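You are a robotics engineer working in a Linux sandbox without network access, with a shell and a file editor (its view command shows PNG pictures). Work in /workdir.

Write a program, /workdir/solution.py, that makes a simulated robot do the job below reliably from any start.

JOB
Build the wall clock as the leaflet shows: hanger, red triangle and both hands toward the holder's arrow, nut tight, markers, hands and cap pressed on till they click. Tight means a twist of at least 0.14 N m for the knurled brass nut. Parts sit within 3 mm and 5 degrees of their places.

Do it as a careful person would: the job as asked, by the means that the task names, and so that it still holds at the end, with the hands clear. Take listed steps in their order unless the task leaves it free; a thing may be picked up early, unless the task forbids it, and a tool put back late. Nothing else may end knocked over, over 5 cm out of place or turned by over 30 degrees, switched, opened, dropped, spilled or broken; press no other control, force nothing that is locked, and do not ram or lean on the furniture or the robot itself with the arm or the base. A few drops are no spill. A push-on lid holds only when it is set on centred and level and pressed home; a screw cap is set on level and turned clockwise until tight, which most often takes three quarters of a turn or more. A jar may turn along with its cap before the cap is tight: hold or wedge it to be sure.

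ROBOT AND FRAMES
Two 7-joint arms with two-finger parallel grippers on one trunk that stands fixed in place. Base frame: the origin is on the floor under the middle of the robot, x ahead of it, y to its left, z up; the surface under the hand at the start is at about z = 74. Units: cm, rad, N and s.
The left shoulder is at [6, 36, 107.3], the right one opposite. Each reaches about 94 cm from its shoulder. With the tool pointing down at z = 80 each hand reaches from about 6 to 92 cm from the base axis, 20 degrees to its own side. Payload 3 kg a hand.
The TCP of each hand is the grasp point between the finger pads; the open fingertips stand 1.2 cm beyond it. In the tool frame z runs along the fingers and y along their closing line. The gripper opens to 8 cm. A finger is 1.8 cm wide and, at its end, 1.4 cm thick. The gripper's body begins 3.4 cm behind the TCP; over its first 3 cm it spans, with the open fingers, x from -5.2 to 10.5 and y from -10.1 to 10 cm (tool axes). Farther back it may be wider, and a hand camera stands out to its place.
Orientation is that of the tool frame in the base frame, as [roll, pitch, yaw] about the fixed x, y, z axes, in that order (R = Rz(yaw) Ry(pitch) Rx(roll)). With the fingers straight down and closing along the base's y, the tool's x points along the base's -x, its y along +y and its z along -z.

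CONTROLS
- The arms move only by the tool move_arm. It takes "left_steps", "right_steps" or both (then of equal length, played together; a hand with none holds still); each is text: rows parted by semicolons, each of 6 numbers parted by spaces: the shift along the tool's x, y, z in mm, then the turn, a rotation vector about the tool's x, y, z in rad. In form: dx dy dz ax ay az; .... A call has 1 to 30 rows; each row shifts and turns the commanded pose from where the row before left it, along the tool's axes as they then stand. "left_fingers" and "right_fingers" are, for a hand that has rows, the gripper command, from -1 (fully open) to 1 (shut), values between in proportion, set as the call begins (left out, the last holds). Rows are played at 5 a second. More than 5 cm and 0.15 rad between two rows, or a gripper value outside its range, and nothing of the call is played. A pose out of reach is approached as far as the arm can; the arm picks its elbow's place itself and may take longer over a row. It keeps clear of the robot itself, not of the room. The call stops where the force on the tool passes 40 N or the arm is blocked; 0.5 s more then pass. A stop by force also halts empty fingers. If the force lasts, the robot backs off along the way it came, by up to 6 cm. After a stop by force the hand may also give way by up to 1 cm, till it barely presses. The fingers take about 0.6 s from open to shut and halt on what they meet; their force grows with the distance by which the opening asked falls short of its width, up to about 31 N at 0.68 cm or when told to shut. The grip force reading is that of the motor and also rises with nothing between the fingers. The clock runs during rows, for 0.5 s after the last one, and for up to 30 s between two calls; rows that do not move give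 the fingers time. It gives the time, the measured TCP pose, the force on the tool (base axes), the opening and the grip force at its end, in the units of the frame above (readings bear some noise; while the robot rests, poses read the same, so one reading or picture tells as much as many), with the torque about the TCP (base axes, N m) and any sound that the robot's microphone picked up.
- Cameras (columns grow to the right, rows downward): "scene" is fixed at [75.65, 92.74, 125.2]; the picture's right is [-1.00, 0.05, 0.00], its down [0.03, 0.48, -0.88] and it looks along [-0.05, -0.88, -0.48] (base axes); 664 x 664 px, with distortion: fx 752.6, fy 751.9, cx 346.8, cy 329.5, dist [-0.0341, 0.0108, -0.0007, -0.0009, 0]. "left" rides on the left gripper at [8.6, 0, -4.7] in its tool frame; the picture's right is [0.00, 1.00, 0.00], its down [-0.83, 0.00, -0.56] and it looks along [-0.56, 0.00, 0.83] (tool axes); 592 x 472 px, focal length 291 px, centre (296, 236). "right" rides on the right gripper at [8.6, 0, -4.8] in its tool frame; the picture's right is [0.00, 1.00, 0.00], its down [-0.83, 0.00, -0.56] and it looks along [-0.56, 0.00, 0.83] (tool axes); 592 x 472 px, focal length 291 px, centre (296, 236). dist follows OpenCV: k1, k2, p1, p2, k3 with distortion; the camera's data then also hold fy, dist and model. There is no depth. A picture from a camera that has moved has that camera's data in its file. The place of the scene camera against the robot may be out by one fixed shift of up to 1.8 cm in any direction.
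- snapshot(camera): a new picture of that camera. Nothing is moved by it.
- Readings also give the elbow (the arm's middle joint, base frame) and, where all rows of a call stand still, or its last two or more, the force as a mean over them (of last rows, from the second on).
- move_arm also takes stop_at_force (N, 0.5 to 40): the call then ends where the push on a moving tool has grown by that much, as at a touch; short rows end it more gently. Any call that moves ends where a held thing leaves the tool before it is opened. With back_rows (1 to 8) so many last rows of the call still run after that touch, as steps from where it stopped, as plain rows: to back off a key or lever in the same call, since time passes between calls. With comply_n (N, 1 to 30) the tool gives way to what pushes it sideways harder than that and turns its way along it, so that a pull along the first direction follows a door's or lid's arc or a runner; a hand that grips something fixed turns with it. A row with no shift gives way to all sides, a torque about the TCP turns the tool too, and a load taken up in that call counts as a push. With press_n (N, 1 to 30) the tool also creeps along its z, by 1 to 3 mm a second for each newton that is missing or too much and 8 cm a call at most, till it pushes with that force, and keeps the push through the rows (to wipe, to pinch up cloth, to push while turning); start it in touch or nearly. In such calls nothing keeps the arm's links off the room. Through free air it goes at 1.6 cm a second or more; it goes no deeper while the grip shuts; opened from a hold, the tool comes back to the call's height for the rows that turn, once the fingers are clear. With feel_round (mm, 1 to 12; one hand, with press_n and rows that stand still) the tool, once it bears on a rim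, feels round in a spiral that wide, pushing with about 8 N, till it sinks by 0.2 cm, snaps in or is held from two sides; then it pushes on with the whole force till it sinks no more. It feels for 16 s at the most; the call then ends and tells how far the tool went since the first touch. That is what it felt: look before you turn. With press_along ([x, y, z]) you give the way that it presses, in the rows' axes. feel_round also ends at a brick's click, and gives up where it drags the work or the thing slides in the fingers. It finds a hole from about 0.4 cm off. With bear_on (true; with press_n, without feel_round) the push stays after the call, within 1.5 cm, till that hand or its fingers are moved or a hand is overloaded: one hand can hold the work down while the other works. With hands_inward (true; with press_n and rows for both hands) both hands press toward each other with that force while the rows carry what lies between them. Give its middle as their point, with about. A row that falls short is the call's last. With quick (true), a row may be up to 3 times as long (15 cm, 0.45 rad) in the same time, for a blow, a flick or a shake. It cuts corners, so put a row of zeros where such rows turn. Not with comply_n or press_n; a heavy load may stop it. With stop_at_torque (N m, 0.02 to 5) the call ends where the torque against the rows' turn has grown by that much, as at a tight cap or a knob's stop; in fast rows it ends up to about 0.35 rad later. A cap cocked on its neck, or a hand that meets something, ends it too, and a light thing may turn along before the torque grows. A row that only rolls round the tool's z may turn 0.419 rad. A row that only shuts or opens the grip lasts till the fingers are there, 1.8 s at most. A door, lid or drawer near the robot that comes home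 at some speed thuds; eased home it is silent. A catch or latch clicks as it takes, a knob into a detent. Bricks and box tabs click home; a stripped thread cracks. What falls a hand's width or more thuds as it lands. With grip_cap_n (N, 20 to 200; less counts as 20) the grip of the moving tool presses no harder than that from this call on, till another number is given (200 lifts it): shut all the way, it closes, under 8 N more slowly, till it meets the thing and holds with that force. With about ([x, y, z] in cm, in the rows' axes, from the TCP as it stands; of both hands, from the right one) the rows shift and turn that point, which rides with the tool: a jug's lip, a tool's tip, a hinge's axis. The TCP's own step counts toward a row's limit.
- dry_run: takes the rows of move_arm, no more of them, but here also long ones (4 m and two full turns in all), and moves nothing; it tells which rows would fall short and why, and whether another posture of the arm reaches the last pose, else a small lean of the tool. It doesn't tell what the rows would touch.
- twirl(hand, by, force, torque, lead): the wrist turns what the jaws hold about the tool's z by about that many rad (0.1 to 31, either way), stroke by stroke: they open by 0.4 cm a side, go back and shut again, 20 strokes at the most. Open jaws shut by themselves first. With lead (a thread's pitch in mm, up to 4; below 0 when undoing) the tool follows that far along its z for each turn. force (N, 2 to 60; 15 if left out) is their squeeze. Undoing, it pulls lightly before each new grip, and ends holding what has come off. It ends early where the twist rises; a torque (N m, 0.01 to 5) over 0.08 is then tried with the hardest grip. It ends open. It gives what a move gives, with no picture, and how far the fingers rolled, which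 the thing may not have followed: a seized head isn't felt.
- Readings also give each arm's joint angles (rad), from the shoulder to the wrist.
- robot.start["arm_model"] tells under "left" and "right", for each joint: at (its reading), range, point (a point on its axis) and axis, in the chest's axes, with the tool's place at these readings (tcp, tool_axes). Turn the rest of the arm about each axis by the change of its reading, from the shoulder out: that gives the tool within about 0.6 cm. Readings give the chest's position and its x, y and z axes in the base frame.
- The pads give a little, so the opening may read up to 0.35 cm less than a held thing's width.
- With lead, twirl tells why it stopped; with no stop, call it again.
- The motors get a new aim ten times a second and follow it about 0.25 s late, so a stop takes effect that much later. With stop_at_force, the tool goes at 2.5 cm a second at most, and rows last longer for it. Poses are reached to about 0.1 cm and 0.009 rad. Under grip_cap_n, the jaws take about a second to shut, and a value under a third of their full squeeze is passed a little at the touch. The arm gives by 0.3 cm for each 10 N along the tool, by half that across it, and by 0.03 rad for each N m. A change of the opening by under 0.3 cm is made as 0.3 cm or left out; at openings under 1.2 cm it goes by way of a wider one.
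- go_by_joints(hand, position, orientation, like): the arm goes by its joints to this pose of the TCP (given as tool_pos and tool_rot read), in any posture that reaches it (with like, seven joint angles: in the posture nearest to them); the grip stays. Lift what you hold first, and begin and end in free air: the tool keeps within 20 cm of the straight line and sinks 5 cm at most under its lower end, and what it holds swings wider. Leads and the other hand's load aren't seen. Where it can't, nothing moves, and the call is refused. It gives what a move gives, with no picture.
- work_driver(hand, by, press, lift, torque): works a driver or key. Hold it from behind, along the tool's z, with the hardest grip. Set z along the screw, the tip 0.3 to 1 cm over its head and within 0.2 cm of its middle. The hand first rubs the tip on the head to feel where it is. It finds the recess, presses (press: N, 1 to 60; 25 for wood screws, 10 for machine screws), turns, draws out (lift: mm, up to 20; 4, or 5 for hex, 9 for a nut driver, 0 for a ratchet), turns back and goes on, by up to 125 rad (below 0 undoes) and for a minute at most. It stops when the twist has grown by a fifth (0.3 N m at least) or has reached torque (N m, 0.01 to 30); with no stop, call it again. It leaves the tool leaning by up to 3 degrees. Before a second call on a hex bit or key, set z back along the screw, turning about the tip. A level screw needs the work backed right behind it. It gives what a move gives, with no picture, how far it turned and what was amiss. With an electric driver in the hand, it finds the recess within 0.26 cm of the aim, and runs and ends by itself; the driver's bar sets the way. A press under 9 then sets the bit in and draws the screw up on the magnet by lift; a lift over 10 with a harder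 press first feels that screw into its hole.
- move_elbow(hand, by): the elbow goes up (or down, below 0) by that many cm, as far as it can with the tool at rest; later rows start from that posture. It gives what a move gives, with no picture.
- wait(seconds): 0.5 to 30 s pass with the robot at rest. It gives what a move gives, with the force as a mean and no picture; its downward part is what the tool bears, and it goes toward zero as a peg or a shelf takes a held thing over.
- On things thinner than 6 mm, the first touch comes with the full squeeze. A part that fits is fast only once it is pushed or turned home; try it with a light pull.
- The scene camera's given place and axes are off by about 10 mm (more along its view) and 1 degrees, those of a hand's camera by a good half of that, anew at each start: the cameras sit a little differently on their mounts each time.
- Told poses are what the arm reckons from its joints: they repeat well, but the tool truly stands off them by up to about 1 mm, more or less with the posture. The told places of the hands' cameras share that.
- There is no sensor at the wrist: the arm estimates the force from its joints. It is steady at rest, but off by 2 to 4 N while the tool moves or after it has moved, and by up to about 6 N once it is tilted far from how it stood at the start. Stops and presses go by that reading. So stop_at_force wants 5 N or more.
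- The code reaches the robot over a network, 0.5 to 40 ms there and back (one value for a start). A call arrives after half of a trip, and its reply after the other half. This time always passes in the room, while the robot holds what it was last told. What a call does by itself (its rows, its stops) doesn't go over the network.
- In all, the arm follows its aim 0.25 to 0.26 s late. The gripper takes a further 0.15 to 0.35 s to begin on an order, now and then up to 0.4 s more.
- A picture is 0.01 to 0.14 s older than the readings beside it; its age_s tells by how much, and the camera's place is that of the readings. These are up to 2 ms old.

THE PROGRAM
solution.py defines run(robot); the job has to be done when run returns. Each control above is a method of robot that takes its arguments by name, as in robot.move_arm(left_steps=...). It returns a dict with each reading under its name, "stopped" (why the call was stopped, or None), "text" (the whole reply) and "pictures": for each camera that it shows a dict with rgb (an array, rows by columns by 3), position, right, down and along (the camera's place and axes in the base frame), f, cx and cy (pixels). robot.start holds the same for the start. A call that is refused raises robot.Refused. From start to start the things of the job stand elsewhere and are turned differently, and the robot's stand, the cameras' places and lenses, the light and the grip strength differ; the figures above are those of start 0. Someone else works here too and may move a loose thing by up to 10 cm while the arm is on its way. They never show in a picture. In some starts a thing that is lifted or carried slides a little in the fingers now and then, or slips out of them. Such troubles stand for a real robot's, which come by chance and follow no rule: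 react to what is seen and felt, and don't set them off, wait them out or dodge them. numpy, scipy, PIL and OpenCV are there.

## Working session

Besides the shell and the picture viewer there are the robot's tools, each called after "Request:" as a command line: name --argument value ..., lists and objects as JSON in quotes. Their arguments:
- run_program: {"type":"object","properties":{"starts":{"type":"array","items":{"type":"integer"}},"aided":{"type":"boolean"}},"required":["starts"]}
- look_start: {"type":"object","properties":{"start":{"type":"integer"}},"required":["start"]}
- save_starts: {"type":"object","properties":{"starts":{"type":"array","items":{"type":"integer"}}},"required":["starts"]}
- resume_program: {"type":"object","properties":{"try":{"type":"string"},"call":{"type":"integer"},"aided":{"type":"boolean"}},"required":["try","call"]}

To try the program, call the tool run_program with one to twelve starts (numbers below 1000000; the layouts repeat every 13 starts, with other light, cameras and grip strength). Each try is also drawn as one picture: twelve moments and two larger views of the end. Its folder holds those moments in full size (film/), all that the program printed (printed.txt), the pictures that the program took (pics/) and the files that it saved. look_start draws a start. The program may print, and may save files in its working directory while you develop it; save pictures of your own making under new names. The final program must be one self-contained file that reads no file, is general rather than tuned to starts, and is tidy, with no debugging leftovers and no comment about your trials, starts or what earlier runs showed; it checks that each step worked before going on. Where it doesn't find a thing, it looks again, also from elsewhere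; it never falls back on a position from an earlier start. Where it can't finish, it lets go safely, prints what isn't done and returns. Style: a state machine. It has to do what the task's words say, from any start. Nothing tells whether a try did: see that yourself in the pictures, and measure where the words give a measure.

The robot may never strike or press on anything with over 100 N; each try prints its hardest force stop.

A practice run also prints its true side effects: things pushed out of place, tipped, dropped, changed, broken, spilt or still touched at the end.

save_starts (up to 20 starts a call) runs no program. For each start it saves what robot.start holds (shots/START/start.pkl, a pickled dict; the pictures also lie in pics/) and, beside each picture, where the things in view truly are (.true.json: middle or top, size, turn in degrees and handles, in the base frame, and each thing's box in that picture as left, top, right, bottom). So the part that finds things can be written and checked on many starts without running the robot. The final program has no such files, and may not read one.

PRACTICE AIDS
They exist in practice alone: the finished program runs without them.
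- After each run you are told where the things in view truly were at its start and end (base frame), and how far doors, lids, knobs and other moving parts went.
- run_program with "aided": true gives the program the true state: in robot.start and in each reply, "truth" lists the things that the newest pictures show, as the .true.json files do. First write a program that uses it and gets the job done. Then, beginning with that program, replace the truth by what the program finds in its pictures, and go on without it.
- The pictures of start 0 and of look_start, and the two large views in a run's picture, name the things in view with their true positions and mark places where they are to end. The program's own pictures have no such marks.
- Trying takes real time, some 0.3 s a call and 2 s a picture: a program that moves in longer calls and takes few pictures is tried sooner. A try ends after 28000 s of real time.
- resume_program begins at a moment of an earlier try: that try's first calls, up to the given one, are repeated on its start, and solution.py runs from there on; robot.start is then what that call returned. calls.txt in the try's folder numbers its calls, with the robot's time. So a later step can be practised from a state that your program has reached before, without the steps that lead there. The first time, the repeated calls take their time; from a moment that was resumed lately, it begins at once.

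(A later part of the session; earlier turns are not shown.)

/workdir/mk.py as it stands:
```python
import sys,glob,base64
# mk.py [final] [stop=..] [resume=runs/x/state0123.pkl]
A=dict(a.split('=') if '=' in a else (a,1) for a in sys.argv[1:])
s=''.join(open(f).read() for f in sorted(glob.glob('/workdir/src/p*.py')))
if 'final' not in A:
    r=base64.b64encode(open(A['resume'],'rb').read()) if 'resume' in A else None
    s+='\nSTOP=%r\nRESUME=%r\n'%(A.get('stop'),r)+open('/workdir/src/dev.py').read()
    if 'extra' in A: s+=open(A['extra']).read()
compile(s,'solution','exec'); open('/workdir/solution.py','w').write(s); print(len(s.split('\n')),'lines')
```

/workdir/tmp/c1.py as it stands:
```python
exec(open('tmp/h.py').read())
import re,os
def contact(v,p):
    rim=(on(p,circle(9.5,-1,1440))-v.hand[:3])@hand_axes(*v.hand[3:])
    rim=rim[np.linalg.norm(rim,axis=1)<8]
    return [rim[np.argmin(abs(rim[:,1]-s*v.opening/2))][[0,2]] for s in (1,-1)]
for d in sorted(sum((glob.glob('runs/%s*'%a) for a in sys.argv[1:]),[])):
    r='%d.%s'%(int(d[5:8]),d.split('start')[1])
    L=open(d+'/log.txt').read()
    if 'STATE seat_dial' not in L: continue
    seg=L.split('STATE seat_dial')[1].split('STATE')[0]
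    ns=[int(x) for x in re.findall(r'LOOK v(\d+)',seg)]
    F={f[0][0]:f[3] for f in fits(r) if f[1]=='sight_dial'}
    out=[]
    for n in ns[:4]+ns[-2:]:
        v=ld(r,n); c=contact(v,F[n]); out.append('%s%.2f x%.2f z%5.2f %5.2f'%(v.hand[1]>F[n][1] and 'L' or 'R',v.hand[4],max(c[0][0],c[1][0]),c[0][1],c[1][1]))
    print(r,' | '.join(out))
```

```bash
cd /workdir; sed -n 350,400p src/p6*.py; sed -n 1,62p src/p7*.py; sed -n 420,610p src/p8*.py; cat tmp/drop.py; cat tmp/st.sh tmp/lg.sh
```

```text
    def pose(self, arm, slack=0.0, up=0.0):
        away = np.sqrt(DIAL_RADIUS ** 2 - (self.OPENINGS[arm.side] / 2) ** 2) - 0.1 + slack
        rim = self.middle + (up - DIAL_THICK) * UP + arm.sign * (away * heading(self.line) + self.seesaw * UP)
        azimuth, lean = (self.line + np.pi, self.LEAN) if arm.side == "left" else (self.line, self.lean)
        return hand_pose(rim, azimuth, lean, self.touch)

    def poses(self, slack=0.0, up=0.0):
        return [self.pose(arm, slack, up) for arm in self.arms]

    def move(self, *stations, step=0.3, **options):
        """Leads both hands through pairs of poses."""
        paths = dict(zip(self.arms, zip(*stations)))
        stopped = self.arms[0].link.follow(paths, step=step, swing=0.06 * max(step, 1), rest=2, **options)
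        if stopped:
            raise Trouble(f"the hands were stopped: {stopped}")

    def settle(self, *offsets):
        """Goes gently through some (slack, up) offsets."""
        self.move(*(self.poses(*offset) for offset in offsets), stop_at_force=14)

    def sweep(self, middle, line, lean, step=1.2, **options):
        """Carries the dial to another place, turning the hands' line."""
        start, end, stations = np.r_[self.middle, self.line, self.lean], np.r_[middle, line, lean], []
        for state in np.linspace(start, end, int(np.linalg.norm((end - start) * [1, 1, 1, 10, 15])) + 2)[1:]:
            self.middle, self.line, self.lean = state[:3], state[3], state[4]
            stations.append(self.poses())
        self.move(*stations, step=step, **options)

    def set_down(self, height):
        self.middle, self.seesaw, self.touch = np.r_[self.middle[:2], height], 0.0, self.RAMP
        self.settle((0, 0.1), (1.2, 0.1))

    def leave(self):
        self.move(self.poses(1.2, 9), step=2)

    def look(self, expected):
        """The dial's pose, as the mean of what both cameras show."""
        return np.mean([sight_dial(arm, expected) for arm in self.arms], 0)


def sight_dial(arm, expected):
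    view, shape = arm.look(), dial_shape(bare=True)
    pose, support = fit([view], shape, snap(view, shape, expected, 1.2), (0.5, 0.5, 0.5, 0.08, 0.08, 0.08), (14, 9) + ROUGH)
    if support < 0.45 or tilt_of(pose) > 0.15:
        raise Trouble("the dial does not lie level where it should")
    return pose


# ------------------------------------------------------------------------ what is on the table

def prism(pose, size, top, bottom=0.0, rounding=0.0):
    """An upright solid: x, y, yaw, half length, half width, corner radius, bottom and top."""
    return [pose[0], pose[1], pose[5], size[0] / 2, size[1] / 2, rounding, pose[2] + bottom, pose[2] + top]


def pillar(place, radius, top, bottom=0.0):
    return prism(level(place), (2 * radius, 2 * radius), top, bottom, radius)


def part_solids(part, pose):
    solids = [pillar(pose, part.radius, SHAFT_TIP if part.body else part.height)]
    if part.blade:
        solids.append(prism(level(on(pose, (part.blade / 2, 0, 0)), pose[5]), (part.blade, 1.0), 0.25))
    if part.body:
        solids.append(prism(pose, (2 * part.body, 2 * part.body), MOVEMENT_TOP))
    return solids


class Room:
    """Solids that stand on the table."""

    def __init__(self, solids):
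        self.solids = np.array([prism(np.zeros(6), (999, 999), 0, -9), *solids])
        self.bottoms, self.tops = self.solids[:, 6], self.solids[:, 7]

    def aside(self, points):
        """How far each point lies from each solid, as seen from above."""
        x, y, yaw, length, width, rounding = self.solids.T[:6]
        dx, dy = points[:, :1] - x, points[:, 1:2] - y
        along = np.abs(dx * np.cos(yaw) + dy * np.sin(yaw)) - length + rounding
        across = np.abs(dy * np.cos(yaw) - dx * np.sin(yaw)) - width + rounding
        return beyond(along, across) - rounding

    def clearance(self, balls):
        z = balls[:, 2:3]
        return (beyond(self.aside(balls), np.maximum(self.bottoms - z, z - self.tops)) - balls[:, 3:]).min()

    def headroom(self, balls, margin):
        """How far some balls must rise to pass over everything near them."""
        near = self.aside(balls) < balls[:, 3:] + margin
        return (np.where(near, self.tops, 0).max(1) + margin + balls[:, 3] - balls[:, 2]).max()

    def floors(self, place, reach):
        """The heights of the broad surfaces within reach of a place."""
        aside = self.aside(np.array([place]))[0]
        buried = max(self.tops[(aside < -reach) & (self.bottoms < 1)])
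        broad = (aside < reach) & (self.solids[:, 3:5].min(1) > 2) & (self.tops >= buried)
        return np.unique(self.tops[broad].round(1))

    def bodies(self, floor):
        """The corners of the solids that rise above a floor."""
        ring = circle(1.0)[:, :2]
        for x, y, yaw, length, width, rounding, bottom, top in self.solids[self.tops > floor + 0.3]:
            outline = np.sign(ring.round(6)) * [length - rounding, width - rounding] + (rounding + 0.1) * ring
            yield np.vstack([on(level((x, y, z), yaw), np.c_[outline, 0 * ring[:, 0]]) for z in (max(bottom, floor), top)])


def beyond(a, b):
    """The signed distance from a corner, given those from its two sides."""
    return np.hypot(np.maximum(a, 0), np.maximum(b, 0)) + np.minimum(np.maximum(a, b), 0)
                self.steps.insert(0, Step(part.name, State.FIND_PART, part, hints=(seat,)))
                raise Trouble("it is not down in its hole")
            clicked = arm.press(idle, 28)
            arm.rise(1.5)
            if not clicked and self.step.troubles % 3 < 2:    # silent under three such pushes, it was home before
                raise Trouble("a marker did not click")
            self.step.troubles += not clicked
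            self.unpressed.pop(0)
        return State.NEXT_STEP

    # ------------------------------------------------------------------------------ the dial

    def reach_under_rim(self, arm, cradle, slack, up=0.0):
        hand, bench = cradle.pose(arm, slack, up), self.bench
        arm.travel(moved(hand, up=5), above=9.5, opening=cradle.OPENINGS[arm.side])
        if gap(sight_dial(arm, bench.dial), bench.dial) > 1.2:
            raise Trouble("the dial is no longer where it was")
        arm.approach(hand, 0.5)

    def lift_dial(self):
        left, right, bench = self.left, self.right, self.bench
        if bench.dial_on:
            return State.CHECK_DIAL
        self.survey_dial()
        left.go(left.viewpoint(moved(bench.dial, (-3, 0, 0)), 24, np.pi / 2))
        bench.dial = sight_dial(left, bench.dial)
        push, cradle = dial_grasp(self.arms, bench.dial, bench.dial_turn())
        self.reach_under_rim(right.alone(), cradle, 0 if push.any() else 2, -0.3)
        if push.any():
            toward = push / np.linalg.norm(push)
            start = left.wound(hand_pose(bench.dial[:3] - 11.5 * toward, bearing(toward)))
            left.travel(moved(start, up=4), above=9.5, opening=4)
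            left.approach(start, 0.5)
            left.go(moved(start, push + 1.33 * toward), step=0.25)
            left.go(moved(start, push), step=1)
            bench.dial = moved(bench.dial, push)
        self.reach_under_rim(left, cradle, 2, -0.3)
        dial = cradle.look(bench.dial)
        cradle.middle, bench.dial = dial[:3], level(dial, dial[5])
        self.cradle, self.first_cradle = cradle, copy(cradle)
        cradle.move(cradle.poses(up=-0.3), step=0.4)
        return State.SEAT_DIAL

    def shift_dial(self, shift, line, lean=Cradle.LEAN, **options):
        bench, cradle = self.bench, self.cradle
        bench.dial = level(bench.dial[:3] + shift, bench.dial[5] + line - cradle.line)
        cradle.sweep(cradle.middle + shift, line, lean, **options)

    def raise_dial(self):
        cradle = self.cradle
        self.shift_dial((DIAL_STAND + 3 - cradle.middle[2]) * UP, cradle.line, cradle.lean, step=0.5)

    def seat_dial(self):
        """Threads the dial onto the shaft, looking at it before each of the shaft's steps."""
        bench, cradle = self.bench, self.cradle
        self.raise_dial()
        if cradle.look(bench.dial)[2] < bench.dial[2] - 1:
            raise Trouble("the dial did not come up")
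        self.shift_dial(np.r_[(bench.movement - bench.dial)[:2], 0], np.clip(cradle.line + bench.dial_turn(), *SEATED_LINES))
        for underside in (SHAFT_TIP + 0.8, SHAFT_TIP + 0.3, SHAFT_SLEEVE + 0.3, SHAFT_BRASS + 0.3, SHAFT_BRASS - 0.8):
            bench.dial = seen = cradle.look(bench.dial)
            cradle.seesaw += 0.6 * DIAL_RADIUS * thing_axes(seen)[:, 2] @ heading(cradle.line)
            self.shift_dial(bench.movement[:3] + underside * UP - on(seen, -DIAL_THICK * UP),
                            np.clip(cradle.line + bench.dial_turn(), *SEATED_LINES), step=0.3, stop_at_force=14)
        if cradle.look(bench.dial)[2] > bench.dial[2] + 0.4:
            raise Trouble("the dial has caught on the shaft")
        bench.dial[2], bench.dial_on, self.cradle = DIAL_SEAT, True, None
        cradle.set_down(DIAL_SEAT)
        cradle.leave()
        return State.CHECK_DIAL

    def put_back_dial(self):
        cradle, first = self.cradle, self.first_cradle
        self.raise_dial()
        self.shift_dial(np.r_[(first.middle - cradle.middle)[:2], 0], first.line, first.lean)
        self.bench.dial[2], self.cradle = DIAL_STAND, None
        cradle.set_down(DIAL_STAND)
        cradle.leave()
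        return self.again()

    def check_dial(self):
        arm, bench = self.left.alone(), self.bench
        arm.travel(arm.viewpoint(bench.dial, 20, arm.pose[3], 0.2))
        dial, support = fit([arm.look()], dial_shape(), bench.dial, (0.5, 0.5, 0.5, 0.05, 0.05, 0.2), (12,) + ROUGH)
        if support < 0.45 or dial[2] > DIAL_SEAT + 0.3 or gap(dial, bench.movement) > 0.4:
            raise Trouble("the dial is not down on the shaft")
        bench.dial = level((*dial[:2], DIAL_SEAT), dial[5])
        return State.NEXT_STEP if abs(bench.dial_turn()) < 0.025 else State.TURN_DIAL

    def turn_dial(self):
        """Turns the dial on the shaft, stroke by stroke, till its triangle points at the arrow."""
        bench, cradle = self.bench, Cradle(self.arms, self.bench.dial, SEATED_LINES.mean(), touch=Cradle.RAMP)
        for arm in self.arms:
            self.reach_under_rim(arm, cradle, 1.5)
        for _ in range(22):
            bench.dial[5] = cradle.look(bench.dial)[5]
            turn = np.clip(bench.dial_turn(), -np.ptp(SEATED_LINES), np.ptp(SEATED_LINES))
            if abs(turn) < 0.014:
                cradle.leave()
                return State.CHECK_DIAL
            cradle.line = SEATED_LINES.mean() - turn / 2
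            cradle.move(cradle.poses(1.2, 0.1), step=1)
            cradle.settle((0.1, 0), (0.1, 0.5))
            cradle.line += turn
            bench.dial[5] += turn
            cradle.settle((0.1, 0.5))
            cradle.set_down(DIAL_SEAT)
        raise Trouble("the dial does not turn")

    # -------------------------------------------------------------------------------- the nut

    def reach_for_nut(self):
        """Brings the left hand over the nut; returns its pose round it, wound fully back."""
        arm, bench = self.left.alone(), self.bench
        azimuth = arm.outward(bench.dial) + 4.8
        arm.travel(hand_pose(bench.dial[:3] + 6.5 * UP, azimuth), opening=3.2)
        if not bench.sight(arm.look()):
            raise Trouble("the dial is not on its seat")
        return hand_pose(bench.dial[:3] + (0.4 + tip_depth(0)) * UP, azimuth)

    def take_nut(self, hand, force):
        arm = self.left
        arm.twist(arm.pose[3] - hand[3], 0.41)
        arm.approach(hand, 0.6)
        arm.grip(force)
        if not 1.7 < arm.opening < 2.4:
            raise Trouble("the nut is not between the fingers")

    def run_down_nut(self):
        """Spins the nut down the thread till about a turn is left."""
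        arm, hand = self.left, self.reach_for_nut()
        while self.nut_turned < FREE_THREAD:
            self.take_nut(hand, SOFT_GRIP)
            arm.twist(NUT_STROKE, 0.3)
            arm.open(3.2)
            self.nut_turned += NUT_STROKE
        arm.rise(5)
        return State.NEXT_STEP

    def tighten_nut(self):
        arm, hand, tight = self.left, self.reach_for_nut(), False
        for _ in range(8):
            self.take_nut(hand, SOFT_GRIP)
            arm.twist(NUT_STROKE - 0.6, 0.2, stop_at_torque=0.2)
            tight = self.wrench(arm)
            arm.open(3.2)
            if tight:
                break
        arm.rise(5)
        if not (tight and self.bench.sight(arm.look())):
            raise Trouble("the nut does not come tight")
        if abs(wrap(self.bench.dial[5] - self.bench.holder[5] + POCKET_PLAY)) > 0.047:
            self.take_nut(hand - [0, 0, 0, 2.5, 0, 0], FULL_GRIP)
            arm.twist(-2.5, 0.2)
            self.steps.insert(0, Step("aligning the dial", State.CHECK_DIAL))
            self.steps[1].troubles += 3
            raise Trouble("it has turned along with the nut")
        return State.NEXT_STEP

    def wrench(self, arm):
        """Turns the nut on with the full grip; it is tight once it resists and pries the jaws apart."""
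        arm.grip()
        openings, twists = [arm.opening], []
        for _ in range(9):
            arm.twist(0.12, 0.12)
            openings.append(arm.opening)
            twists.append(arm.reading("wrist_torque")[2])
            if openings[-1] > min(openings) + 0.05 and max(twists) > 0.2:
                return True
        return False

    def inspect(self):
        """Looks over the finished clock."""
        bench = self.bench
        views = list(self.views_of(self.arms[self.step.troubles % 2], bench.dial, 22))
        if not bench.sight(views[0]) or abs(wrap(bench.dial[5] - bench.holder[5])) > np.radians(5):
            raise Trouble("the dial does not point at the arrow")
        for part, hole in bench.fitted:
            if part.pin or part in (MINUTE, CAP):
                pose = find_on_seat(views, part, bench.seat(part, hole))
                if pose is None or abs(wrap(pose[5] - bench.holder[5])) > np.radians(5):
                    raise Trouble(f"a {part.name} is not in its place")
        return State.NEXT_STEP


def run(robot):
    Job(robot).run()
_DROPS = {'movement': 1, 'red spacer': 1, 'washer': 0, 'nut': 1, 'gold marker': 2, 'white marker': 3, 'hour hand': 1, 'minute hand': 1, 'cap': 1}
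def HOOK(job, name):
    step = job.step
    if name == 'carry_part' and not getattr(step, 'dropped', 0):
        step.dropped = 1
        done = job.__dict__.setdefault('drops', {})
        if done.get(step.name, 0) >= _DROPS[step.name]: return None
        done[step.name] = done.get(step.name, 0) + 1
        rng = np.random.default_rng(int(abs(job.link.reply['t'] * 100)))
        hold, room = job.hold, job.bench.room()
        for hole, hand in islice(placements(room, hold, job.seats()), 1):
            step.hole, step.azimuth = hole, hand[3]
            way = low_route(room, hold, job.aim(step.part.entry + 2))
            k = rng.integers(2, len(way))
            hold.arm.go(*way[:k], step=2.5, rest=0)
            log('PRINT INJECT', step.name, k, len(way), _deg(hold.pose))
            hold.arm.open(hold.width + 1.0)
            raise Trouble('injected drop')
    if name == 'recover' and step.troubles > PATIENCE and step.part in (GOLD, WHITE, HOUR, MINUTE):
        log('PRINT SKIPPED', step.name)
        for arm in job.arms: arm.withdraw()
        job.hold = None
        return State.DONE
#!/bin/bash
# st.sh run  : states and prints of a run
for d in /workdir/runs/$1*; do echo "== $d $(grep STATE $d/log.txt | tail -1)"; grep -n "PRINT\|Error\|SHORT\|thud\|left the" $d/log.txt | cut -c1-${2:-170}; done
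#!/bin/bash
# lg.sh dir from to : condensed log
sed -n "$2,$3p" /workdir/runs/$1/log.txt | grep -v "^      err\|LOOK\|SCAN find_stray \[[0-9]*\] \|FIT sight\|FIT find_board\|dry_run" | cut -c1-${4:-190}
```

```bash
cd /workdir; python mk.py
```

```text
2266 lines
```

Request:
run_program --starts '[20,23,24,15,13]' --aided true

```text
start 20: the program ran to its end; ended at 1557 s after 972 calls; force stops 1, the hardest at 43 N; side effects: none; picture: runs/037_start20/film.png
truly, at the start (base frame, cm): clock movement middle [85.5, 40.0, 77.4], turned -2.0 degrees; red rubber spacer middle [85.2, -5.8, 75.8], turned -86.0 degrees; blue resin dial middle [68.3, 45.7, 80.5], turned -63.0 degrees; steel washer middle [85.5, -11.8, 75.7], turned -86.0 degrees; knurled brass nut middle [85.9, -17.8, 75.2], turned -86.0 degrees; large gold marker middle [66.3, -3.9, 75.6], turned -93.0 degrees; large gold marker middle [66.0, -8.1, 75.6], turned -93.0 degrees; large gold marker middle [70.7, -4.2, 75.6], turned -93.0 degrees; large gold marker middle [70.4, -8.4, 75.6], turned -93.0 degrees; small white marker middle [65.8, -12.3, 75.6], turned -93.0 degrees; small white marker middle [65.6, -16.5, 75.6], turned -93.0 degrees; small white marker middle [65.3, -20.7, 75.6], turned -93.0 degrees; small white marker middle [65.1, -24.9, 75.6], turned -93.0 degrees; small white marker middle [70.2, -12.6, 75.6], turned -93.0 degrees; small white marker middle [70.0, -16.7, 75.6], turned -93.0 degrees; small white marker middle [69.7, -20.9, 75.6], turned -93.0 degrees
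truly, at the end (base frame, cm): blue resin dial middle [72.9, 15.0, 77.8], turned -92.0 degrees; knurled brass nut middle [73.0, 15.0, 78.9], turned -112.0 degrees; large gold marker middle [80.7, 14.6, 78.5], turned -75.0 degrees; large gold marker middle [72.6, 7.2, 78.5], turned -86.0 degrees; large gold marker middle [73.2, 22.7, 78.5], turned -70.0 degrees; large gold marker middle [65.1, 15.3, 78.5], turned -79.0 degrees; small white marker middle [79.8, 18.6, 78.5], turned -73.0 degrees; small white marker middle [79.5, 10.8, 78.5], turned -63.0 degrees; small white marker middle [76.5, 8.0, 78.5], turned -72.0 degrees; small white marker middle [66.3, 19.1, 78.5], turned -62.0 degrees; small white marker middle [77.1, 21.5, 78.5], turned -72.0 degrees; small white marker middle [69.3, 21.9, 78.5], turned -61.0 degrees; small white marker middle [68.7, 8.4, 78.5], turned -68.0 degrees; small white marker middle [66.0, 11.3, 78.5], turned -66.0 degrees; short hour hand middle [74.8, 14.9, 79.8], turned -91.0 degrees; long minute hand middle [75.8, 14.9, 80.7], turned -91.0 degrees
movement: the movement does not go on
tightening the nut: the nut does not come tight
last inspection: a minute hand is not in its place
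the clock is built

start 23: the program ran to its end; ended at 1184 s after 718 calls; force stops 0; side effects: none; picture: runs/037_start23/film.png
truly, at the start (base frame, cm): clock movement middle [85.4, 35.6, 77.4], turned -4.0 degrees; red rubber spacer middle [74.9, -11.1, 75.8], turned -91.0 degrees; blue resin dial middle [66.5, 47.3, 80.5], turned -125.0 degrees; steel washer middle [74.8, -17.1, 75.7], turned -91.0 degrees; knurled brass nut middle [74.7, -23.1, 75.2], turned -91.0 degrees; large gold marker middle [58.0, -2.8, 75.6], turned -89.0 degrees; large gold marker middle [58.1, -7.0, 75.6], turned -89.0 degrees; large gold marker middle [62.4, -2.7, 75.6], turned -89.0 degrees; large gold marker middle [62.5, -6.9, 75.6], turned -89.0 degrees; small white marker middle [58.1, -11.2, 75.6], turned -89.0 degrees; small white marker middle [58.1, -15.4, 75.6], turned -89.0 degrees; small white marker middle [58.2, -19.6, 75.6], turned -89.0 degrees; small white marker middle [58.2, -23.8, 75.6], turned -89.0 degrees; small white marker middle [62.5, -11.1, 75.6], turned -89.0 degrees; small white marker middle [62.5, -15.3, 75.6], turned -89.0 degrees; small white marker middle [62.6, -19.5, 75.6], turned -89.0 degrees
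truly, at the end (base frame, cm): blue resin dial middle [73.0, 15.0, 77.8], turned -90.0 degrees; knurled brass nut middle [73.0, 15.0, 78.9], turned -119.0 degrees; large gold marker middle [80.8, 15.0, 78.5], turned -74.0 degrees; large gold marker middle [73.0, 7.2, 78.5], turned -87.0 degrees; large gold marker middle [72.9, 22.8, 78.5], turned -69.0 degrees; large gold marker middle [65.2, 14.9, 78.5], turned -78.0 degrees; small white marker middle [79.7, 18.9, 78.5], turned -57.0 degrees; small white marker middle [79.7, 11.1, 78.5], turned -62.0 degrees; small white marker middle [76.9, 8.2, 78.5], turned -72.0 degrees; small white marker middle [66.2, 18.8, 78.5], turned -61.0 degrees; small white marker middle [76.8, 21.7, 78.5], turned -55.0 degrees; small white marker middle [69.0, 21.7, 78.5], turned -62.0 degrees; small white marker middle [69.1, 8.2, 78.5], turned -69.0 degrees; small white marker middle [66.2, 11.0, 78.5], turned -67.0 degrees; short hour hand middle [74.9, 15.0, 79.8], turned -90.0 degrees; long minute hand middle [75.9, 15.0, 80.7], turned -90.0 degrees
the clock is built

start 24: the program ran to its end; ended at 1147 s after 694 calls; force stops 0; side effects: none; picture: runs/037_start24/film.png
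truly, at the start (base frame, cm): clock movement middle [87.1, 37.5, 77.4], turned -15.0 degrees; red rubber spacer middle [81.3, -6.3, 75.8], turned -78.0 degrees; blue resin dial middle [65.7, 46.4, 80.5], turned -111.0 degrees; steel washer middle [82.6, -12.2, 75.7], turned -78.0 degrees; knurled brass nut middle [83.8, -18.0, 75.2], turned -78.0 degrees; large gold marker middle [62.6, -2.0, 75.6], turned -100.0 degrees; large gold marker middle [61.8, -6.1, 75.6], turned -100.0 degrees; large gold marker middle [66.9, -2.7, 75.6], turned -100.0 degrees; large gold marker middle [66.2, -6.9, 75.6], turned -100.0 degrees; small white marker middle [61.1, -10.3, 75.6], turned -100.0 degrees; small white marker middle [60.4, -14.4, 75.6], turned -100.0 degrees; small white marker middle [59.6, -18.5, 75.6], turned -100.0 degrees; small white marker middle [58.9, -22.7, 75.6], turned -100.0 degrees; small white marker middle [65.4, -11.0, 75.6], turned -100.0 degrees; small white marker middle [64.7, -15.2, 75.6], turned -100.0 degrees; small white marker middle [64.0, -19.3, 75.6], turned -100.0 degrees
truly, at the end (base frame, cm): blue resin dial middle [73.0, 14.9, 77.8], turned -92.0 degrees; knurled brass nut middle [73.1, 15.0, 78.9], turned -80.0 degrees; large gold marker middle [80.8, 14.6, 78.5], turned -75.0 degrees; large gold marker middle [72.7, 7.1, 78.5], turned -101.0 degrees; large gold marker middle [73.3, 22.7, 78.5], turned -71.0 degrees; large gold marker middle [65.2, 15.2, 78.5], turned -78.0 degrees; small white marker middle [79.9, 18.6, 78.5], turned -73.0 degrees; small white marker middle [79.6, 10.8, 78.5], turned -78.0 degrees; small white marker middle [76.7, 8.0, 78.5], turned -87.0 degrees; small white marker middle [66.4, 19.1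, 78.5], turned -77.0 degrees; small white marker middle [77.2, 21.5, 78.5], turned -71.0 degrees; small white marker middle [69.4, 21.8, 78.5], turned -77.0 degrees; small white marker middle [68.9, 8.3, 78.5], turned -82.0 degrees; small white marker middle [66.1, 11.3, 78.5], turned -65.0 degrees; short hour hand middle [74.9, 15.0, 79.8], turned -91.0 degrees; long minute hand middle [75.9, 14.9, 80.7], turned -91.0 degrees
the clock is built

start 15: the program ran to its end; ended at 1300 s after 775 calls; force stops 0; side effects: none; picture: runs/037_start15/film.png
truly, at the start (base frame, cm): clock movement middle [86.8, 37.9, 77.4], turned -18.0 degrees; red rubber spacer middle [84.8, -3.5, 75.8], turned -88.0 degrees; blue resin dial middle [66.9, 44.7, 80.5], turned -129.0 degrees; steel washer middle [85.0, -9.5, 75.7], turned -88.0 degrees; knurled brass nut middle [85.2, -15.5, 75.2], turned -88.0 degrees; large gold marker middle [60.4, -0.5, 75.6], turned -91.0 degrees; large gold marker middle [60.3, -4.7, 75.6], turned -91.0 degrees; large gold marker middle [64.8, -0.6, 75.6], turned -91.0 degrees; large gold marker middle [64.7, -4.8, 75.6], turned -91.0 degrees; small white marker middle [60.3, -8.9, 75.6], turned -91.0 degrees; small white marker middle [60.2, -13.1, 75.6], turned -91.0 degrees; small white marker middle [60.1, -17.3, 75.6], turned -91.0 degrees; small white marker middle [60.0, -21.5, 75.6], turned -91.0 degrees; small white marker middle [64.7, -9.0, 75.6], turned -91.0 degrees; small white marker middle [64.6, -13.2, 75.6], turned -91.0 degrees; small white marker middle [64.5, -17.4, 75.6], turned -91.0 degrees
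truly, at the end (base frame, cm): blue resin dial middle [73.0, 15.0, 77.8], turned -90.0 degrees; knurled brass nut middle [72.9, 15.1, 78.9], turned -121.0 degrees; large gold marker middle [80.8, 15.0, 78.5], turned -75.0 degrees; large gold marker middle [72.9, 7.2, 78.5], turned -86.0 degrees; large gold marker middle [73.0, 22.8, 78.5], turned -70.0 degrees; large gold marker middle [65.2, 15.1, 78.5], turned 49.0 degrees; small white marker middle [79.8, 18.9, 78.5], turned -57.0 degrees; small white marker middle [79.7, 11.1, 78.5], turned -64.0 degrees; small white marker middle [76.8, 8.2, 78.5], turned -69.0 degrees; small white marker middle [66.3, 19.0, 78.5], turned -62.0 degrees; small white marker middle [76.9, 21.7, 78.5], turned -69.0 degrees; small white marker middle [69.1, 21.8, 78.5], turned -61.0 degrees; small white marker middle [69.0, 8.3, 78.5], turned -69.0 degrees; small white marker middle [66.2, 11.2, 78.5], turned -64.0 degrees; short hour hand middle [74.8, 15.0, 79.8], turned -91.0 degrees; long minute hand middle [75.8, 15.0, 80.7], turned -90.0 degrees
gold marker: the right arm was stopped: stopped in row 5 (right hand): the held thing left the tool; the commanded pose is now the measured one
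gold marker: the gold marker is no longer where it was
gold marker: it is not down in its hole
the clock is built

start 13: the program ran to its end; ended at 1177 s after 711 calls; force stops 0; side effects: none; picture: runs/037_start13/film.png
truly, at the start (base frame, cm): clock movement middle [80.4, 40.3, 77.4], turned -22.0 degrees; red rubber spacer middle [83.4, -7.6, 75.8], turned -92.0 degrees; blue resin dial middle [63.3, 42.1, 80.5], turned -84.0 degrees; steel washer middle [83.3, -13.6, 75.7], turned -92.0 degrees; knurled brass nut middle [83.1, -19.6, 75.2], turned -92.0 degrees; large gold marker middle [64.7, -4.8, 75.6], turned -100.0 degrees; large gold marker middle [63.9, -9.0, 75.6], turned -100.0 degrees; large gold marker middle [69.0, -5.6, 75.6], turned -100.0 degrees; large gold marker middle [68.2, -9.8, 75.6], turned -100.0 degrees; small white marker middle [63.1, -13.1, 75.6], turned -100.0 degrees; small white marker middle [62.4, -17.2, 75.6], turned -100.0 degrees; small white marker middle [61.6, -21.4, 75.6], turned -100.0 degrees; small white marker middle [60.9, -25.5, 75.6], turned -100.0 degrees; small white marker middle [67.5, -13.9, 75.6], turned -100.0 degrees; small white marker middle [66.7, -18.0, 75.6], turned -100.0 degrees; small white marker middle [65.9, -22.2, 75.6], turned -100.0 degrees
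truly, at the end (base frame, cm): blue resin dial middle [73.0, 14.9, 77.8], turned -91.0 degrees; knurled brass nut middle [73.0, 14.9, 78.9], turned -112.0 degrees; large gold marker middle [80.8, 14.8, 78.5], turned -75.0 degrees; large gold marker middle [72.9, 7.1, 78.5], turned -86.0 degrees; large gold marker middle [73.1, 22.7, 78.5], turned -70.0 degrees; large gold marker middle [65.2, 15.0, 78.5], turned -78.0 degrees; small white marker middle [79.8, 18.7, 78.5], turned -72.0 degrees; small white marker middle [79.7, 10.9, 78.5], turned -79.0 degrees; small white marker middle [76.8, 8.1, 78.5], turned -87.0 degrees; small white marker middle [66.3, 18.8, 78.5], turned -61.0 degrees; small white marker middle [77.0, 21.6, 78.5], turned -72.0 degrees; small white marker middle [69.2, 21.7, 78.5], turned -77.0 degrees; small white marker middle [69.0, 8.2, 78.5], turned -83.0 degrees; small white marker middle [66.2, 11.0, 78.5], turned -66.0 degrees; short hour hand middle [74.8, 14.9, 79.8], turned -91.0 degrees; long minute hand middle [75.8, 14.9, 80.7], turned -90.0 degrees
red spacer: the red spacer is not in the fingers
the clock is built
```

```bash
cd /workdir; tmp/st.sh 037; python tmp/c1.py 037; grep -n "STATE" runs/037_start20/log.txt | head -60
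```

```text
== /workdir/runs/037_start13 STATE inspect last inspection call 705 t 1158.4
142:   #92 r 8 [83.36 -7.62  2.63] F [ 3.3 -1.6  0.2] tz 0.02 op 2.19 25.1 grip_cap_n=200 right=0.4 STOP stopped in row 5 (right hand): the held thing left the tool; the 
143:PRINT red spacer: the red spacer is not in the fingers
1296:PRINT the clock is built
== /workdir/runs/037_start15 STATE inspect last inspection call 769 t 1281.7
673:   #377 r 17 [64.78  0.79  5.31] F [ 0.  -2.9  0.9] tz 0.17 op 0.0 30.2 STOP stopped in row 5 (right hand): the held thing left the tool; the commanded pose is now th
674:PRINT gold marker: the right arm was stopped: stopped in row 5 (right hand): the held thing left the tool; the commanded pose is now the measured one
694:PRINT gold marker: the gold marker is no longer where it was
777:PRINT gold marker: it is not down in its hole
1441:PRINT the clock is built
== /workdir/runs/037_start20 STATE inspect last inspection call 966 t 1536.6
195:PRINT movement: the movement does not go on
748:PRINT tightening the nut: the nut does not come tight
1654:PRINT last inspection: a minute hand is not in its place
1692:PRINT the clock is built
== /workdir/runs/037_start23 STATE inspect last inspection call 712 t 1165.4
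1306:PRINT the clock is built
== /workdir/runs/037_start24 STATE inspect last inspection call 688 t 1129.0
1277:PRINT the clock is built
37.13 L0.55 x0.49 z-0.85 -0.87 | R0.55 x0.83 z-0.78 -0.78 | L0.56 x0.48 z-0.86 -0.85 | R0.55 x0.81 z-0.61 -0.62 | L0.55 x0.48 z-0.93 -1.03 | R0.55 x0.80 z-0.66 -0.66
37.15 L0.55 x0.52 z-0.90 -0.91 | R0.76 x0.78 z-0.83 -0.82 | L0.55 x0.52 z-0.86 -0.89 | R0.56 x0.80 z-0.66 -0.68 | L0.55 x0.51 z-0.95 -0.93 | R0.56 x0.80 z-0.71 -0.71
37.20 L0.56 x0.64 z-0.90 -0.99 | R0.76 x0.79 z-0.76 -0.74 | L0.55 x0.66 z-0.85 -0.86 | R0.56 x0.75 z-0.70 -0.71 | L0.55 x0.62 z-0.95 -0.98 | R0.55 x0.77 z-0.76 -0.75
37.23 L0.55 x0.56 z-0.87 -1.00 | R0.76 x0.78 z-0.74 -0.74 | L0.55 x0.55 z-0.87 -0.91 | R0.55 x0.75 z-0.71 -0.72 | L0.55 x0.55 z-0.92 -0.92 | R0.54 x0.72 z-0.71 -0.70
37.24 L0.55 x0.59 z-0.87 -0.87 | R0.76 x0.80 z-0.89 -0.90 | L0.55 x0.59 z-0.88 -0.92 | R0.55 x0.83 z-0.88 -0.89 | L0.55 x0.56 z-0.92 -0.97 | R0.55 x0.80 z-0.93 -0.93
1:STATE calibrate finding the holder call 0 t 0.0
55:STATE survey finding the parts call 49 t 89.0
60:STATE find_part movement call 51 t 95.1
83:STATE pick_part movement call 64 t 117.0
94:STATE carry_part movement call 71 t 131.4
111:STATE fit_part movement call 77 t 139.2
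196:STATE recover movement call 114 t 180.6
198:STATE carry_part movement call 115 t 181.7
213:STATE fit_part movement call 121 t 186.6
218:STATE check_movement movement call 124 t 192.5
225:STATE find_part red spacer call 128 t 198.8
234:STATE pick_part red spacer call 133 t 211.3
245:STATE carry_part red spacer call 140 t 221.4
260:STATE fit_part red spacer call 146 t 228.6
267:STATE check_part red spacer call 151 t 242.3
273:STATE lift_dial dial call 152 t 242.3
306:STATE seat_dial dial call 172 t 294.4
361:STATE check_dial dial call 196 t 319.1
367:STATE turn_dial dial call 199 t 326.4
444:STATE check_dial dial call 238 t 381.9
449:STATE find_part washer call 241 t 389.2
453:STATE pick_part washer call 243 t 394.3
464:STATE carry_part washer call 250 t 406.4
479:STATE fit_part washer call 256 t 414.3
484:STATE check_part washer call 259 t 423.3
490:STATE find_part nut call 260 t 423.3
493:STATE pick_part nut call 261 t 423.3
504:STATE carry_part nut call 268 t 434.8
519:STATE fit_part nut call 274 t 443.3
524:STATE check_part nut call 277 t 452.5
530:STATE run_down_nut running the nut down call 278 t 452.5
577:STATE check_dial aligning the dial call 316 t 549.9
581:STATE turn_dial aligning the dial call 318 t 551.7
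611:STATE check_dial aligning the dial call 334 t 583.1
616:STATE tighten_nut tightening the nut call 337 t 590.4
749:STATE recover tightening the nut call 459 t 777.2
751:STATE tighten_nut tightening the nut call 460 t 779.1
850:STATE find_part gold marker call 550 t 908.3
860:STATE pick_part gold marker call 556 t 923.7
872:STATE carry_part gold marker call 564 t 940.1
887:STATE fit_part gold marker call 570 t 947.0
916:STATE check_part gold marker call 585 t 963.9
922:STATE find_part gold marker call 586 t 963.9
925:STATE pick_part gold marker call 587 t 963.9
936:STATE carry_part gold marker call 594 t 975.1
951:STATE fit_part gold marker call 600 t 982.8
956:STATE check_part gold marker call 603 t 988.2
962:STATE find_part gold marker call 604 t 988.2
966:STATE pick_part gold marker call 606 t 993.4
977:STATE carry_part gold marker call 613 t 1006.3
992:STATE fit_part gold marker call 619 t 1012.4
997:STATE check_part gold marker call 622 t 1017.6
1003:STATE find_part gold marker call 623 t 1017.6
1006:STATE pick_part gold marker call 624 t 1017.6
1017:STATE carry_part gold marker call 631 t 1028.2
1032:STATE fit_part gold marker call 637 t 1035.2
1037:STATE check_part gold marker call 640 t 1040.7
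1043:STATE press_markers pressing the gold markers call 641 t 1040.7
1083:STATE find_part white marker call 675 t 1099.7
1086:STATE pick_part white marker call 676 t 1099.7
```

```bash
cd /workdir; tmp/lg.sh 037_start20 83 224 200 | cut -c1-200
```

```text
STATE pick_part movement call 64 t 117.0
   #65 l 14 [85.48 38.77  9.56] F [-0.1 -0.4  0. ] tz 0.07 op 2.11 0.0 left=0.48
   FIT pick_part [27] [85.42 38.85 -0.04  0.    0.   87.37] d [-0.06  0.05 -0.04  0.    0.   -0.47] 0.91 T movement [85.5, 40.0, 77.4] -2.0 0
   #67 l 5 [85.44 38.86  6.39] F [-0.4 -0.1  0.5] tz 0.01 op 2.11 0.2
   FIT pick_part [27, 28] [85.43 38.86 -0.02  0.    0.   87.3 ] d [ 0.01  0.01  0.02  0.    0.   -0.08] 0.86 T movement [85.5, 40.0, 77.4] -2.0 0
   #69 l 6 [85.44 38.89  4.49] F [0.2 0.5 1.4] tz -0.06 op 2.11 0.0 stop_at_force=12
   #70 l 8 [85.43 38.89  4.49] F [0.1 0.5 1.4] tz -0.06 op 0.67 21.4 grip_cap_n=200 left=1.0
   #71 l 4 [85.43 38.83  6.49] F [ 0.1 -0.5 -0.2] tz -0.1 op 0.67 22.4
STATE carry_part movement call 71 t 131.4
   #73 l 19 [73.1  14.85  8.22] F [ 1.  -0.1  0.3] tz -0.05 op 0.67 22.2
   MOVED clock movement [74.2, 14.8, 81.1] -90.0 0
   SCAN measure [29] [73.01 14.84  3.71  0.4   0.24  0.12] 0.48 T movement [74.2, 14.8, 81.1] -90.0 0
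   MEAS [29] [73.01 14.81  3.71  0.4   0.24 -0.18] d [-0.06 -0.03  0.    0.    0.   -0.3 ] 0.74 T movement [74.2, 14.8, 81.1] -90.0 0
   #75 l 4 [73.15 15.02  6.7 ] F [ 0.6 -0.1  0.4] tz 0.01 op 0.67 22.3
   MOVED clock movement [74.3, 15.0, 79.6] -89.0 0
   SCAN measure [30] [73.08 14.97  2.19  0.3   0.05  0.12] 0.42 T movement [74.3, 15.0, 79.6] -89.0 0
   MEAS [30] [73.08 15.01  2.19  0.3   0.05 -0.01] d [ 0.    0.04  0.    0.    0.   -0.13] 0.71 T movement [74.3, 15.0, 79.6] -89.0 0
   #77 l 3 [73.17 15.05  6.44] F [ 0.1 -0.7  0.5] tz 0.05 op 0.67 22.3
STATE fit_part movement call 77 t 139.2
   #78 l 11 [73.17 15.04  6.16] F [-0.4  0.5  1.3] tz 0.05 op 0.67 21.8 stop_at_force=6 STOP stopped in row 6 (left hand): the force on the tool changed by as much as was asked; the commanded pose now
   #79 l 2 [73.16 15.05  6.55] F [-0.6  0.   0.3] tz 0.01 op 0.67 21.6
   SCAN measure [31] [72.96 14.8   2.04 -1.45  3.   -0.02] 0.41 T movement [74.3, 15.0, 79.4] -89.0 0
   MEAS [31] [73.06 15.02  2.04  0.3   0.05 -0.28] d [-0.02 -0.02  0.    0.    0.   -0.27] 0.68 T movement [74.3, 15.0, 79.4] -89.0 0
   #81 l 3 [73.11 14.93  6.53] F [-0.3 -1.2 -0.6] tz 0.0 op 0.67 22.5
   #82 l 12 [73.13 14.96  6.15] F [ 0.3 -0.2  1.2] tz 0.01 op 0.67 22.1 stop_at_force=6 STOP stopped in row 6 (left hand): the force on the tool changed by as much as was asked; the commanded pose now
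   #83 l 2 [73.11 14.96  6.56] F [ 0.3 -0.1 -0.8] tz 0.0 op 0.67 22.0
   SCAN measure [32] [72.99 14.93  2.05  0.31  0.39 -0.01] 0.48 T movement [74.2, 15.0, 79.4] -89.0 1
   MEAS [32] [72.96 14.92  2.05  0.31  0.39 -0.14] d [-0.02 -0.01  0.    0.    0.   -0.13] 0.69 T movement [74.2, 15.0, 79.4] -89.0 1
   #85 l 3 [73.3  15.11  6.43] F [-0.7 -0.2 -0.9] tz -0.02 op 0.67 21.8
   #86 l 11 [73.33 15.09  6.12] F [ 0.3 -0.1 -0.3] tz -0.09 op 0.67 22.2 stop_at_force=6 STOP stopped in row 7 (left hand): the force on the tool changed by as much as was asked; the commanded pose no
   #87 l 2 [73.32 15.07  6.52] F [ 0.7 -0.7 -0.6] tz -0.07 op 0.67 22.2
   SCAN measure [33] [73.37 15.14  2.02  2.08 -2.56 -0.14] 0.42 T movement [74.4, 15.1, 79.4] -89.0 1
   MEAS [33] [73.26 15.1   2.01  0.31  0.39 -1.15] d [ 0.09  0.08  0.    0.    0.   -1.01] 0.63 T movement [74.4, 15.1, 79.4] -89.0 1
   #89 l 3 [72.96 14.9   6.47] F [-0.1  0.   0.2] tz -0.01 op 0.67 21.6
   #90 l 12 [73.02 14.9   6.18] F [ 0.5 -1.  -0.3] tz 0.03 op 0.67 22.0 stop_at_force=6 STOP stopped in row 8 (left hand): the force on the tool changed by as much as was asked; the commanded pose now
   #91 l 2 [72.94 14.91  6.55] F [ 0.7  0.1 -0.6] tz -0.08 op 0.67 22.0
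   SCAN measure [34] [72.9  14.8   2.04  0.15  0.09  2.36] 0.45 T movement [74.1, 14.9, 79.4] -88.0 0
   MEAS [34] [72.9  14.89  2.04  0.15  0.09  1.36] d [-0.01 -0.04  0.    0.    0.    1.29] 0.76 T movement [74.1, 14.9, 79.4] -88.0 0
   #93 l 3 [73.28 15.06  6.46] F [ 0.3 -1.  -1.3] tz -0.1 op 0.67 22.0
   #94 l 11 [73.29 15.09  6.19] F [-0.3  0.1  1.7] tz 0.03 op 0.67 22.2 stop_at_force=6 STOP stopped in row 6 (left hand): the force on the tool changed by as much as was asked; the commanded pose now
   #95 l 2 [73.28 15.06  6.58] F [-0.4 -0.5  0.4] tz -0.04 op 0.67 22.1
   SCAN measure [35] [73.31 15.05  2.08  2.13 -3.    2.34] 0.42 T movement [74.4, 15.1, 79.5] -89.0 1
   MEAS [35] [73.26 15.12  2.07  0.36 -0.05 -0.91] d [ 0.01  0.06  0.    0.    0.   -0.95] 0.73 T movement [74.4, 15.1, 79.5] -89.0 1
   #97 l 3 [72.93 14.82  6.46] F [-0.5 -0.1  0.2] tz -0.11 op 0.67 22.2
   #98 l 12 [72.94 14.79  6.18] F [ 0.6 -0.6  0.7] tz -0.07 op 0.67 21.9 stop_at_force=6 STOP stopped in row 7 (left hand): the force on the tool changed by as much as was asked; the commanded pose no
   #99 l 2 [72.91 14.81  6.59] F [ 0.4  0.2 -0.5] tz -0.17 op 0.67 22.0
   SCAN measure [36] [72.85 14.87  2.08  0.34  0.34 -0.01] 0.46 T movement [74.0, 14.8, 79.5] -88.0 0
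   MEAS [36] [72.85 14.8   2.08  0.34  0.34  0.79] d [-0.   -0.07  0.    0.    0.    0.8 ] 0.73 T movement [74.0, 14.8, 79.5] -88.0 0
   #101 l 3 [72.98 15.05  6.44] F [ 0.6 -0.4 -0.4] tz -0.22 op 0.67 22.0
   #102 l 11 [73.1  15.05  6.02] F [ 0.8 -0.7 -0.1] tz -0.08 op 0.67 22.0 stop_at_force=6 STOP stopped in row 8 (left hand): the force on the tool changed by as much as was asked; the commanded pose n
   #103 l 2 [73.   15.08  6.43] F [ 0.5 -1.  -1. ] tz -0.07 op 0.67 21.9
   SCAN measure [37] [72.69 14.95  1.93 -1.44  3.28  0.26] 0.49 T movement [74.1, 15.1, 79.2] -90.0 4
   MEAS [37] [72.83 15.02  1.92  0.34  0.34  1.01] d [-0.11 -0.04  0.    0.    0.    0.74] 0.62 T movement [74.1, 15.1, 79.2] -90.0 4
   #105 l 3 [73.19 14.99  6.28] F [-0.1 -0.2  0.5] tz -0.03 op 0.67 21.7
   #106 l 10 [73.29 15.    6.2 ] F [-0.8 -0.2  0.3] tz -0.05 op 0.67 22.3 stop_at_force=6 STOP stopped in row 5 (left hand): the force on the tool changed by as much as was asked; the commanded pose n
   #107 l 2 [73.26 14.99  6.55] F [ 0.8  0.4 -0.4] tz -0.14 op 0.67 22.0
   SCAN measure [38] [72.98 14.89  2.04 -1.36  3.05 -2.65] 0.45 T movement [74.4, 15.0, 79.4] -90.0 3
   MEAS [38] [73.11 14.88  2.04  0.35  0.07  0.34] d [-0.   -0.06  0.    0.    0.    0.69] 0.69 T movement [74.4, 15.0, 79.4] -90.0 3
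   #109 l 3 [73.47 15.21  6.52] F [ 0.   0.  -0.3] tz -0.1 op 0.67 21.6
   #110 l 12 [73.58 15.22  6.19] F [ 0.2 -0.5  1.2] tz -0.04 op 0.67 22.1 stop_at_force=6 STOP stopped in row 6 (left hand): the force on the tool changed by as much as was asked; the commanded pose n
   #111 l 2 [73.5  15.23  6.54] F [ 0.4  0.3 -0.3] tz -0.09 op 0.67 22.0
   SCAN measure [39] [73.41 15.24  2.03  0.35  0.07 -1.95] 0.37 T movement [74.6, 15.2, 79.4] -90.0 0
   MEAS [39] [73.42 15.2   2.03  0.35  0.07  0.01] d [ 0.07  0.09  0.    0.    0.   -0.33] 0.66 T movement [74.6, 15.2, 79.4] -90.0 0
   #113 l 4 [72.82 14.76  6.51] F [ 0.9 -1.1  0.4] tz -0.11 op 0.67 22.2
   #114 l 12 [72.84 14.78  6.2 ] F [ 0.3 -0.5  0.7] tz -0.13 op 0.67 22.5 stop_at_force=6 STOP stopped in row 7 (left hand): the force on the tool changed by as much as was asked; the commanded pose n
PRINT movement: the movement does not go on
STATE recover movement call 114 t 180.6
   #115 l 3 [72.78 14.79  7.69] F [ 0.2 -0.1 -0.6] tz -0.13 op 0.67 21.9
STATE carry_part movement call 115 t 181.7
   #117 l 5 [73.15 15.01  8.2 ] F [-0.3  0.1  0.3] tz -0.03 op 0.67 22.2
   SCAN measure [40] [73.07 14.92  3.69  0.35  0.07  0.01] 0.50 T movement [74.3, 15.0, 81.1] -90.0 0
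   MEAS [40] [73.09 14.99  3.69  0.35  0.07 -0.12] d [ 0.02  0.01  0.    0.    0.   -0.13] 0.73 T movement [74.3, 15.0, 81.1] -90.0 0
   #119 l 4 [73.07 14.92  6.65] F [ 0.1 -0.9 -0.4] tz -0.02 op 0.67 21.6
   SCAN measure [41] [72.99 14.91  2.14  0.41  0.23 -0.13] 0.47 T movement [74.2, 14.9, 79.5] -90.0 0
   MEAS [41] [73.02 14.91  2.14  0.41  0.23 -0.26] d [ 0.02  0.01  0.    0.    0.   -0.13] 0.72 T movement [74.2, 14.9, 79.5] -90.0 0
   #121 l 3 [73.05 15.    6.45] F [ 0.  -0.1  0.8] tz -0.11 op 0.67 21.7
STATE fit_part movement call 121 t 186.6
   #122 l 11 [73.09 15.01  5.38] F [-0.1  0.3  1.9] tz 0.03 op 0.67 21.9 stop_at_force=6
   #123 l 4 [73.09 15.03  5.3 ] F [-0.3  0.5  0.8] tz -0.04 op 1.67 0.1 left=0.58
   #124 l 4 [73.09 15.03  8.59] F [0.7 1.1 0.7] tz -0.11 op 1.67 0.0
STATE check_movement movement call 124 t 192.5
   #125 l 13 [68.72 16.3  13.21] F [ 0.4  0.  -0.2] tz -0.1 op 7.97 0.1 left=-1.0
   MOVED clock movement [74.2, 15.0, 78.3] -90.0 0
   #127 l 13 [75.75 16.85 13.49] F [ 0.2 -0.8  0.6] tz -0.04 op 7.97 0.0 left=-1.0
   FIT check_movement [42, 43] [73.   14.91  0.8   0.08 -0.39  0.52] d [-0.02 -0.07 -0.09  0.08 -0.39  0.51] 0.97 T movement [74.2, 15.0, 78.3] -90.0 0
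```

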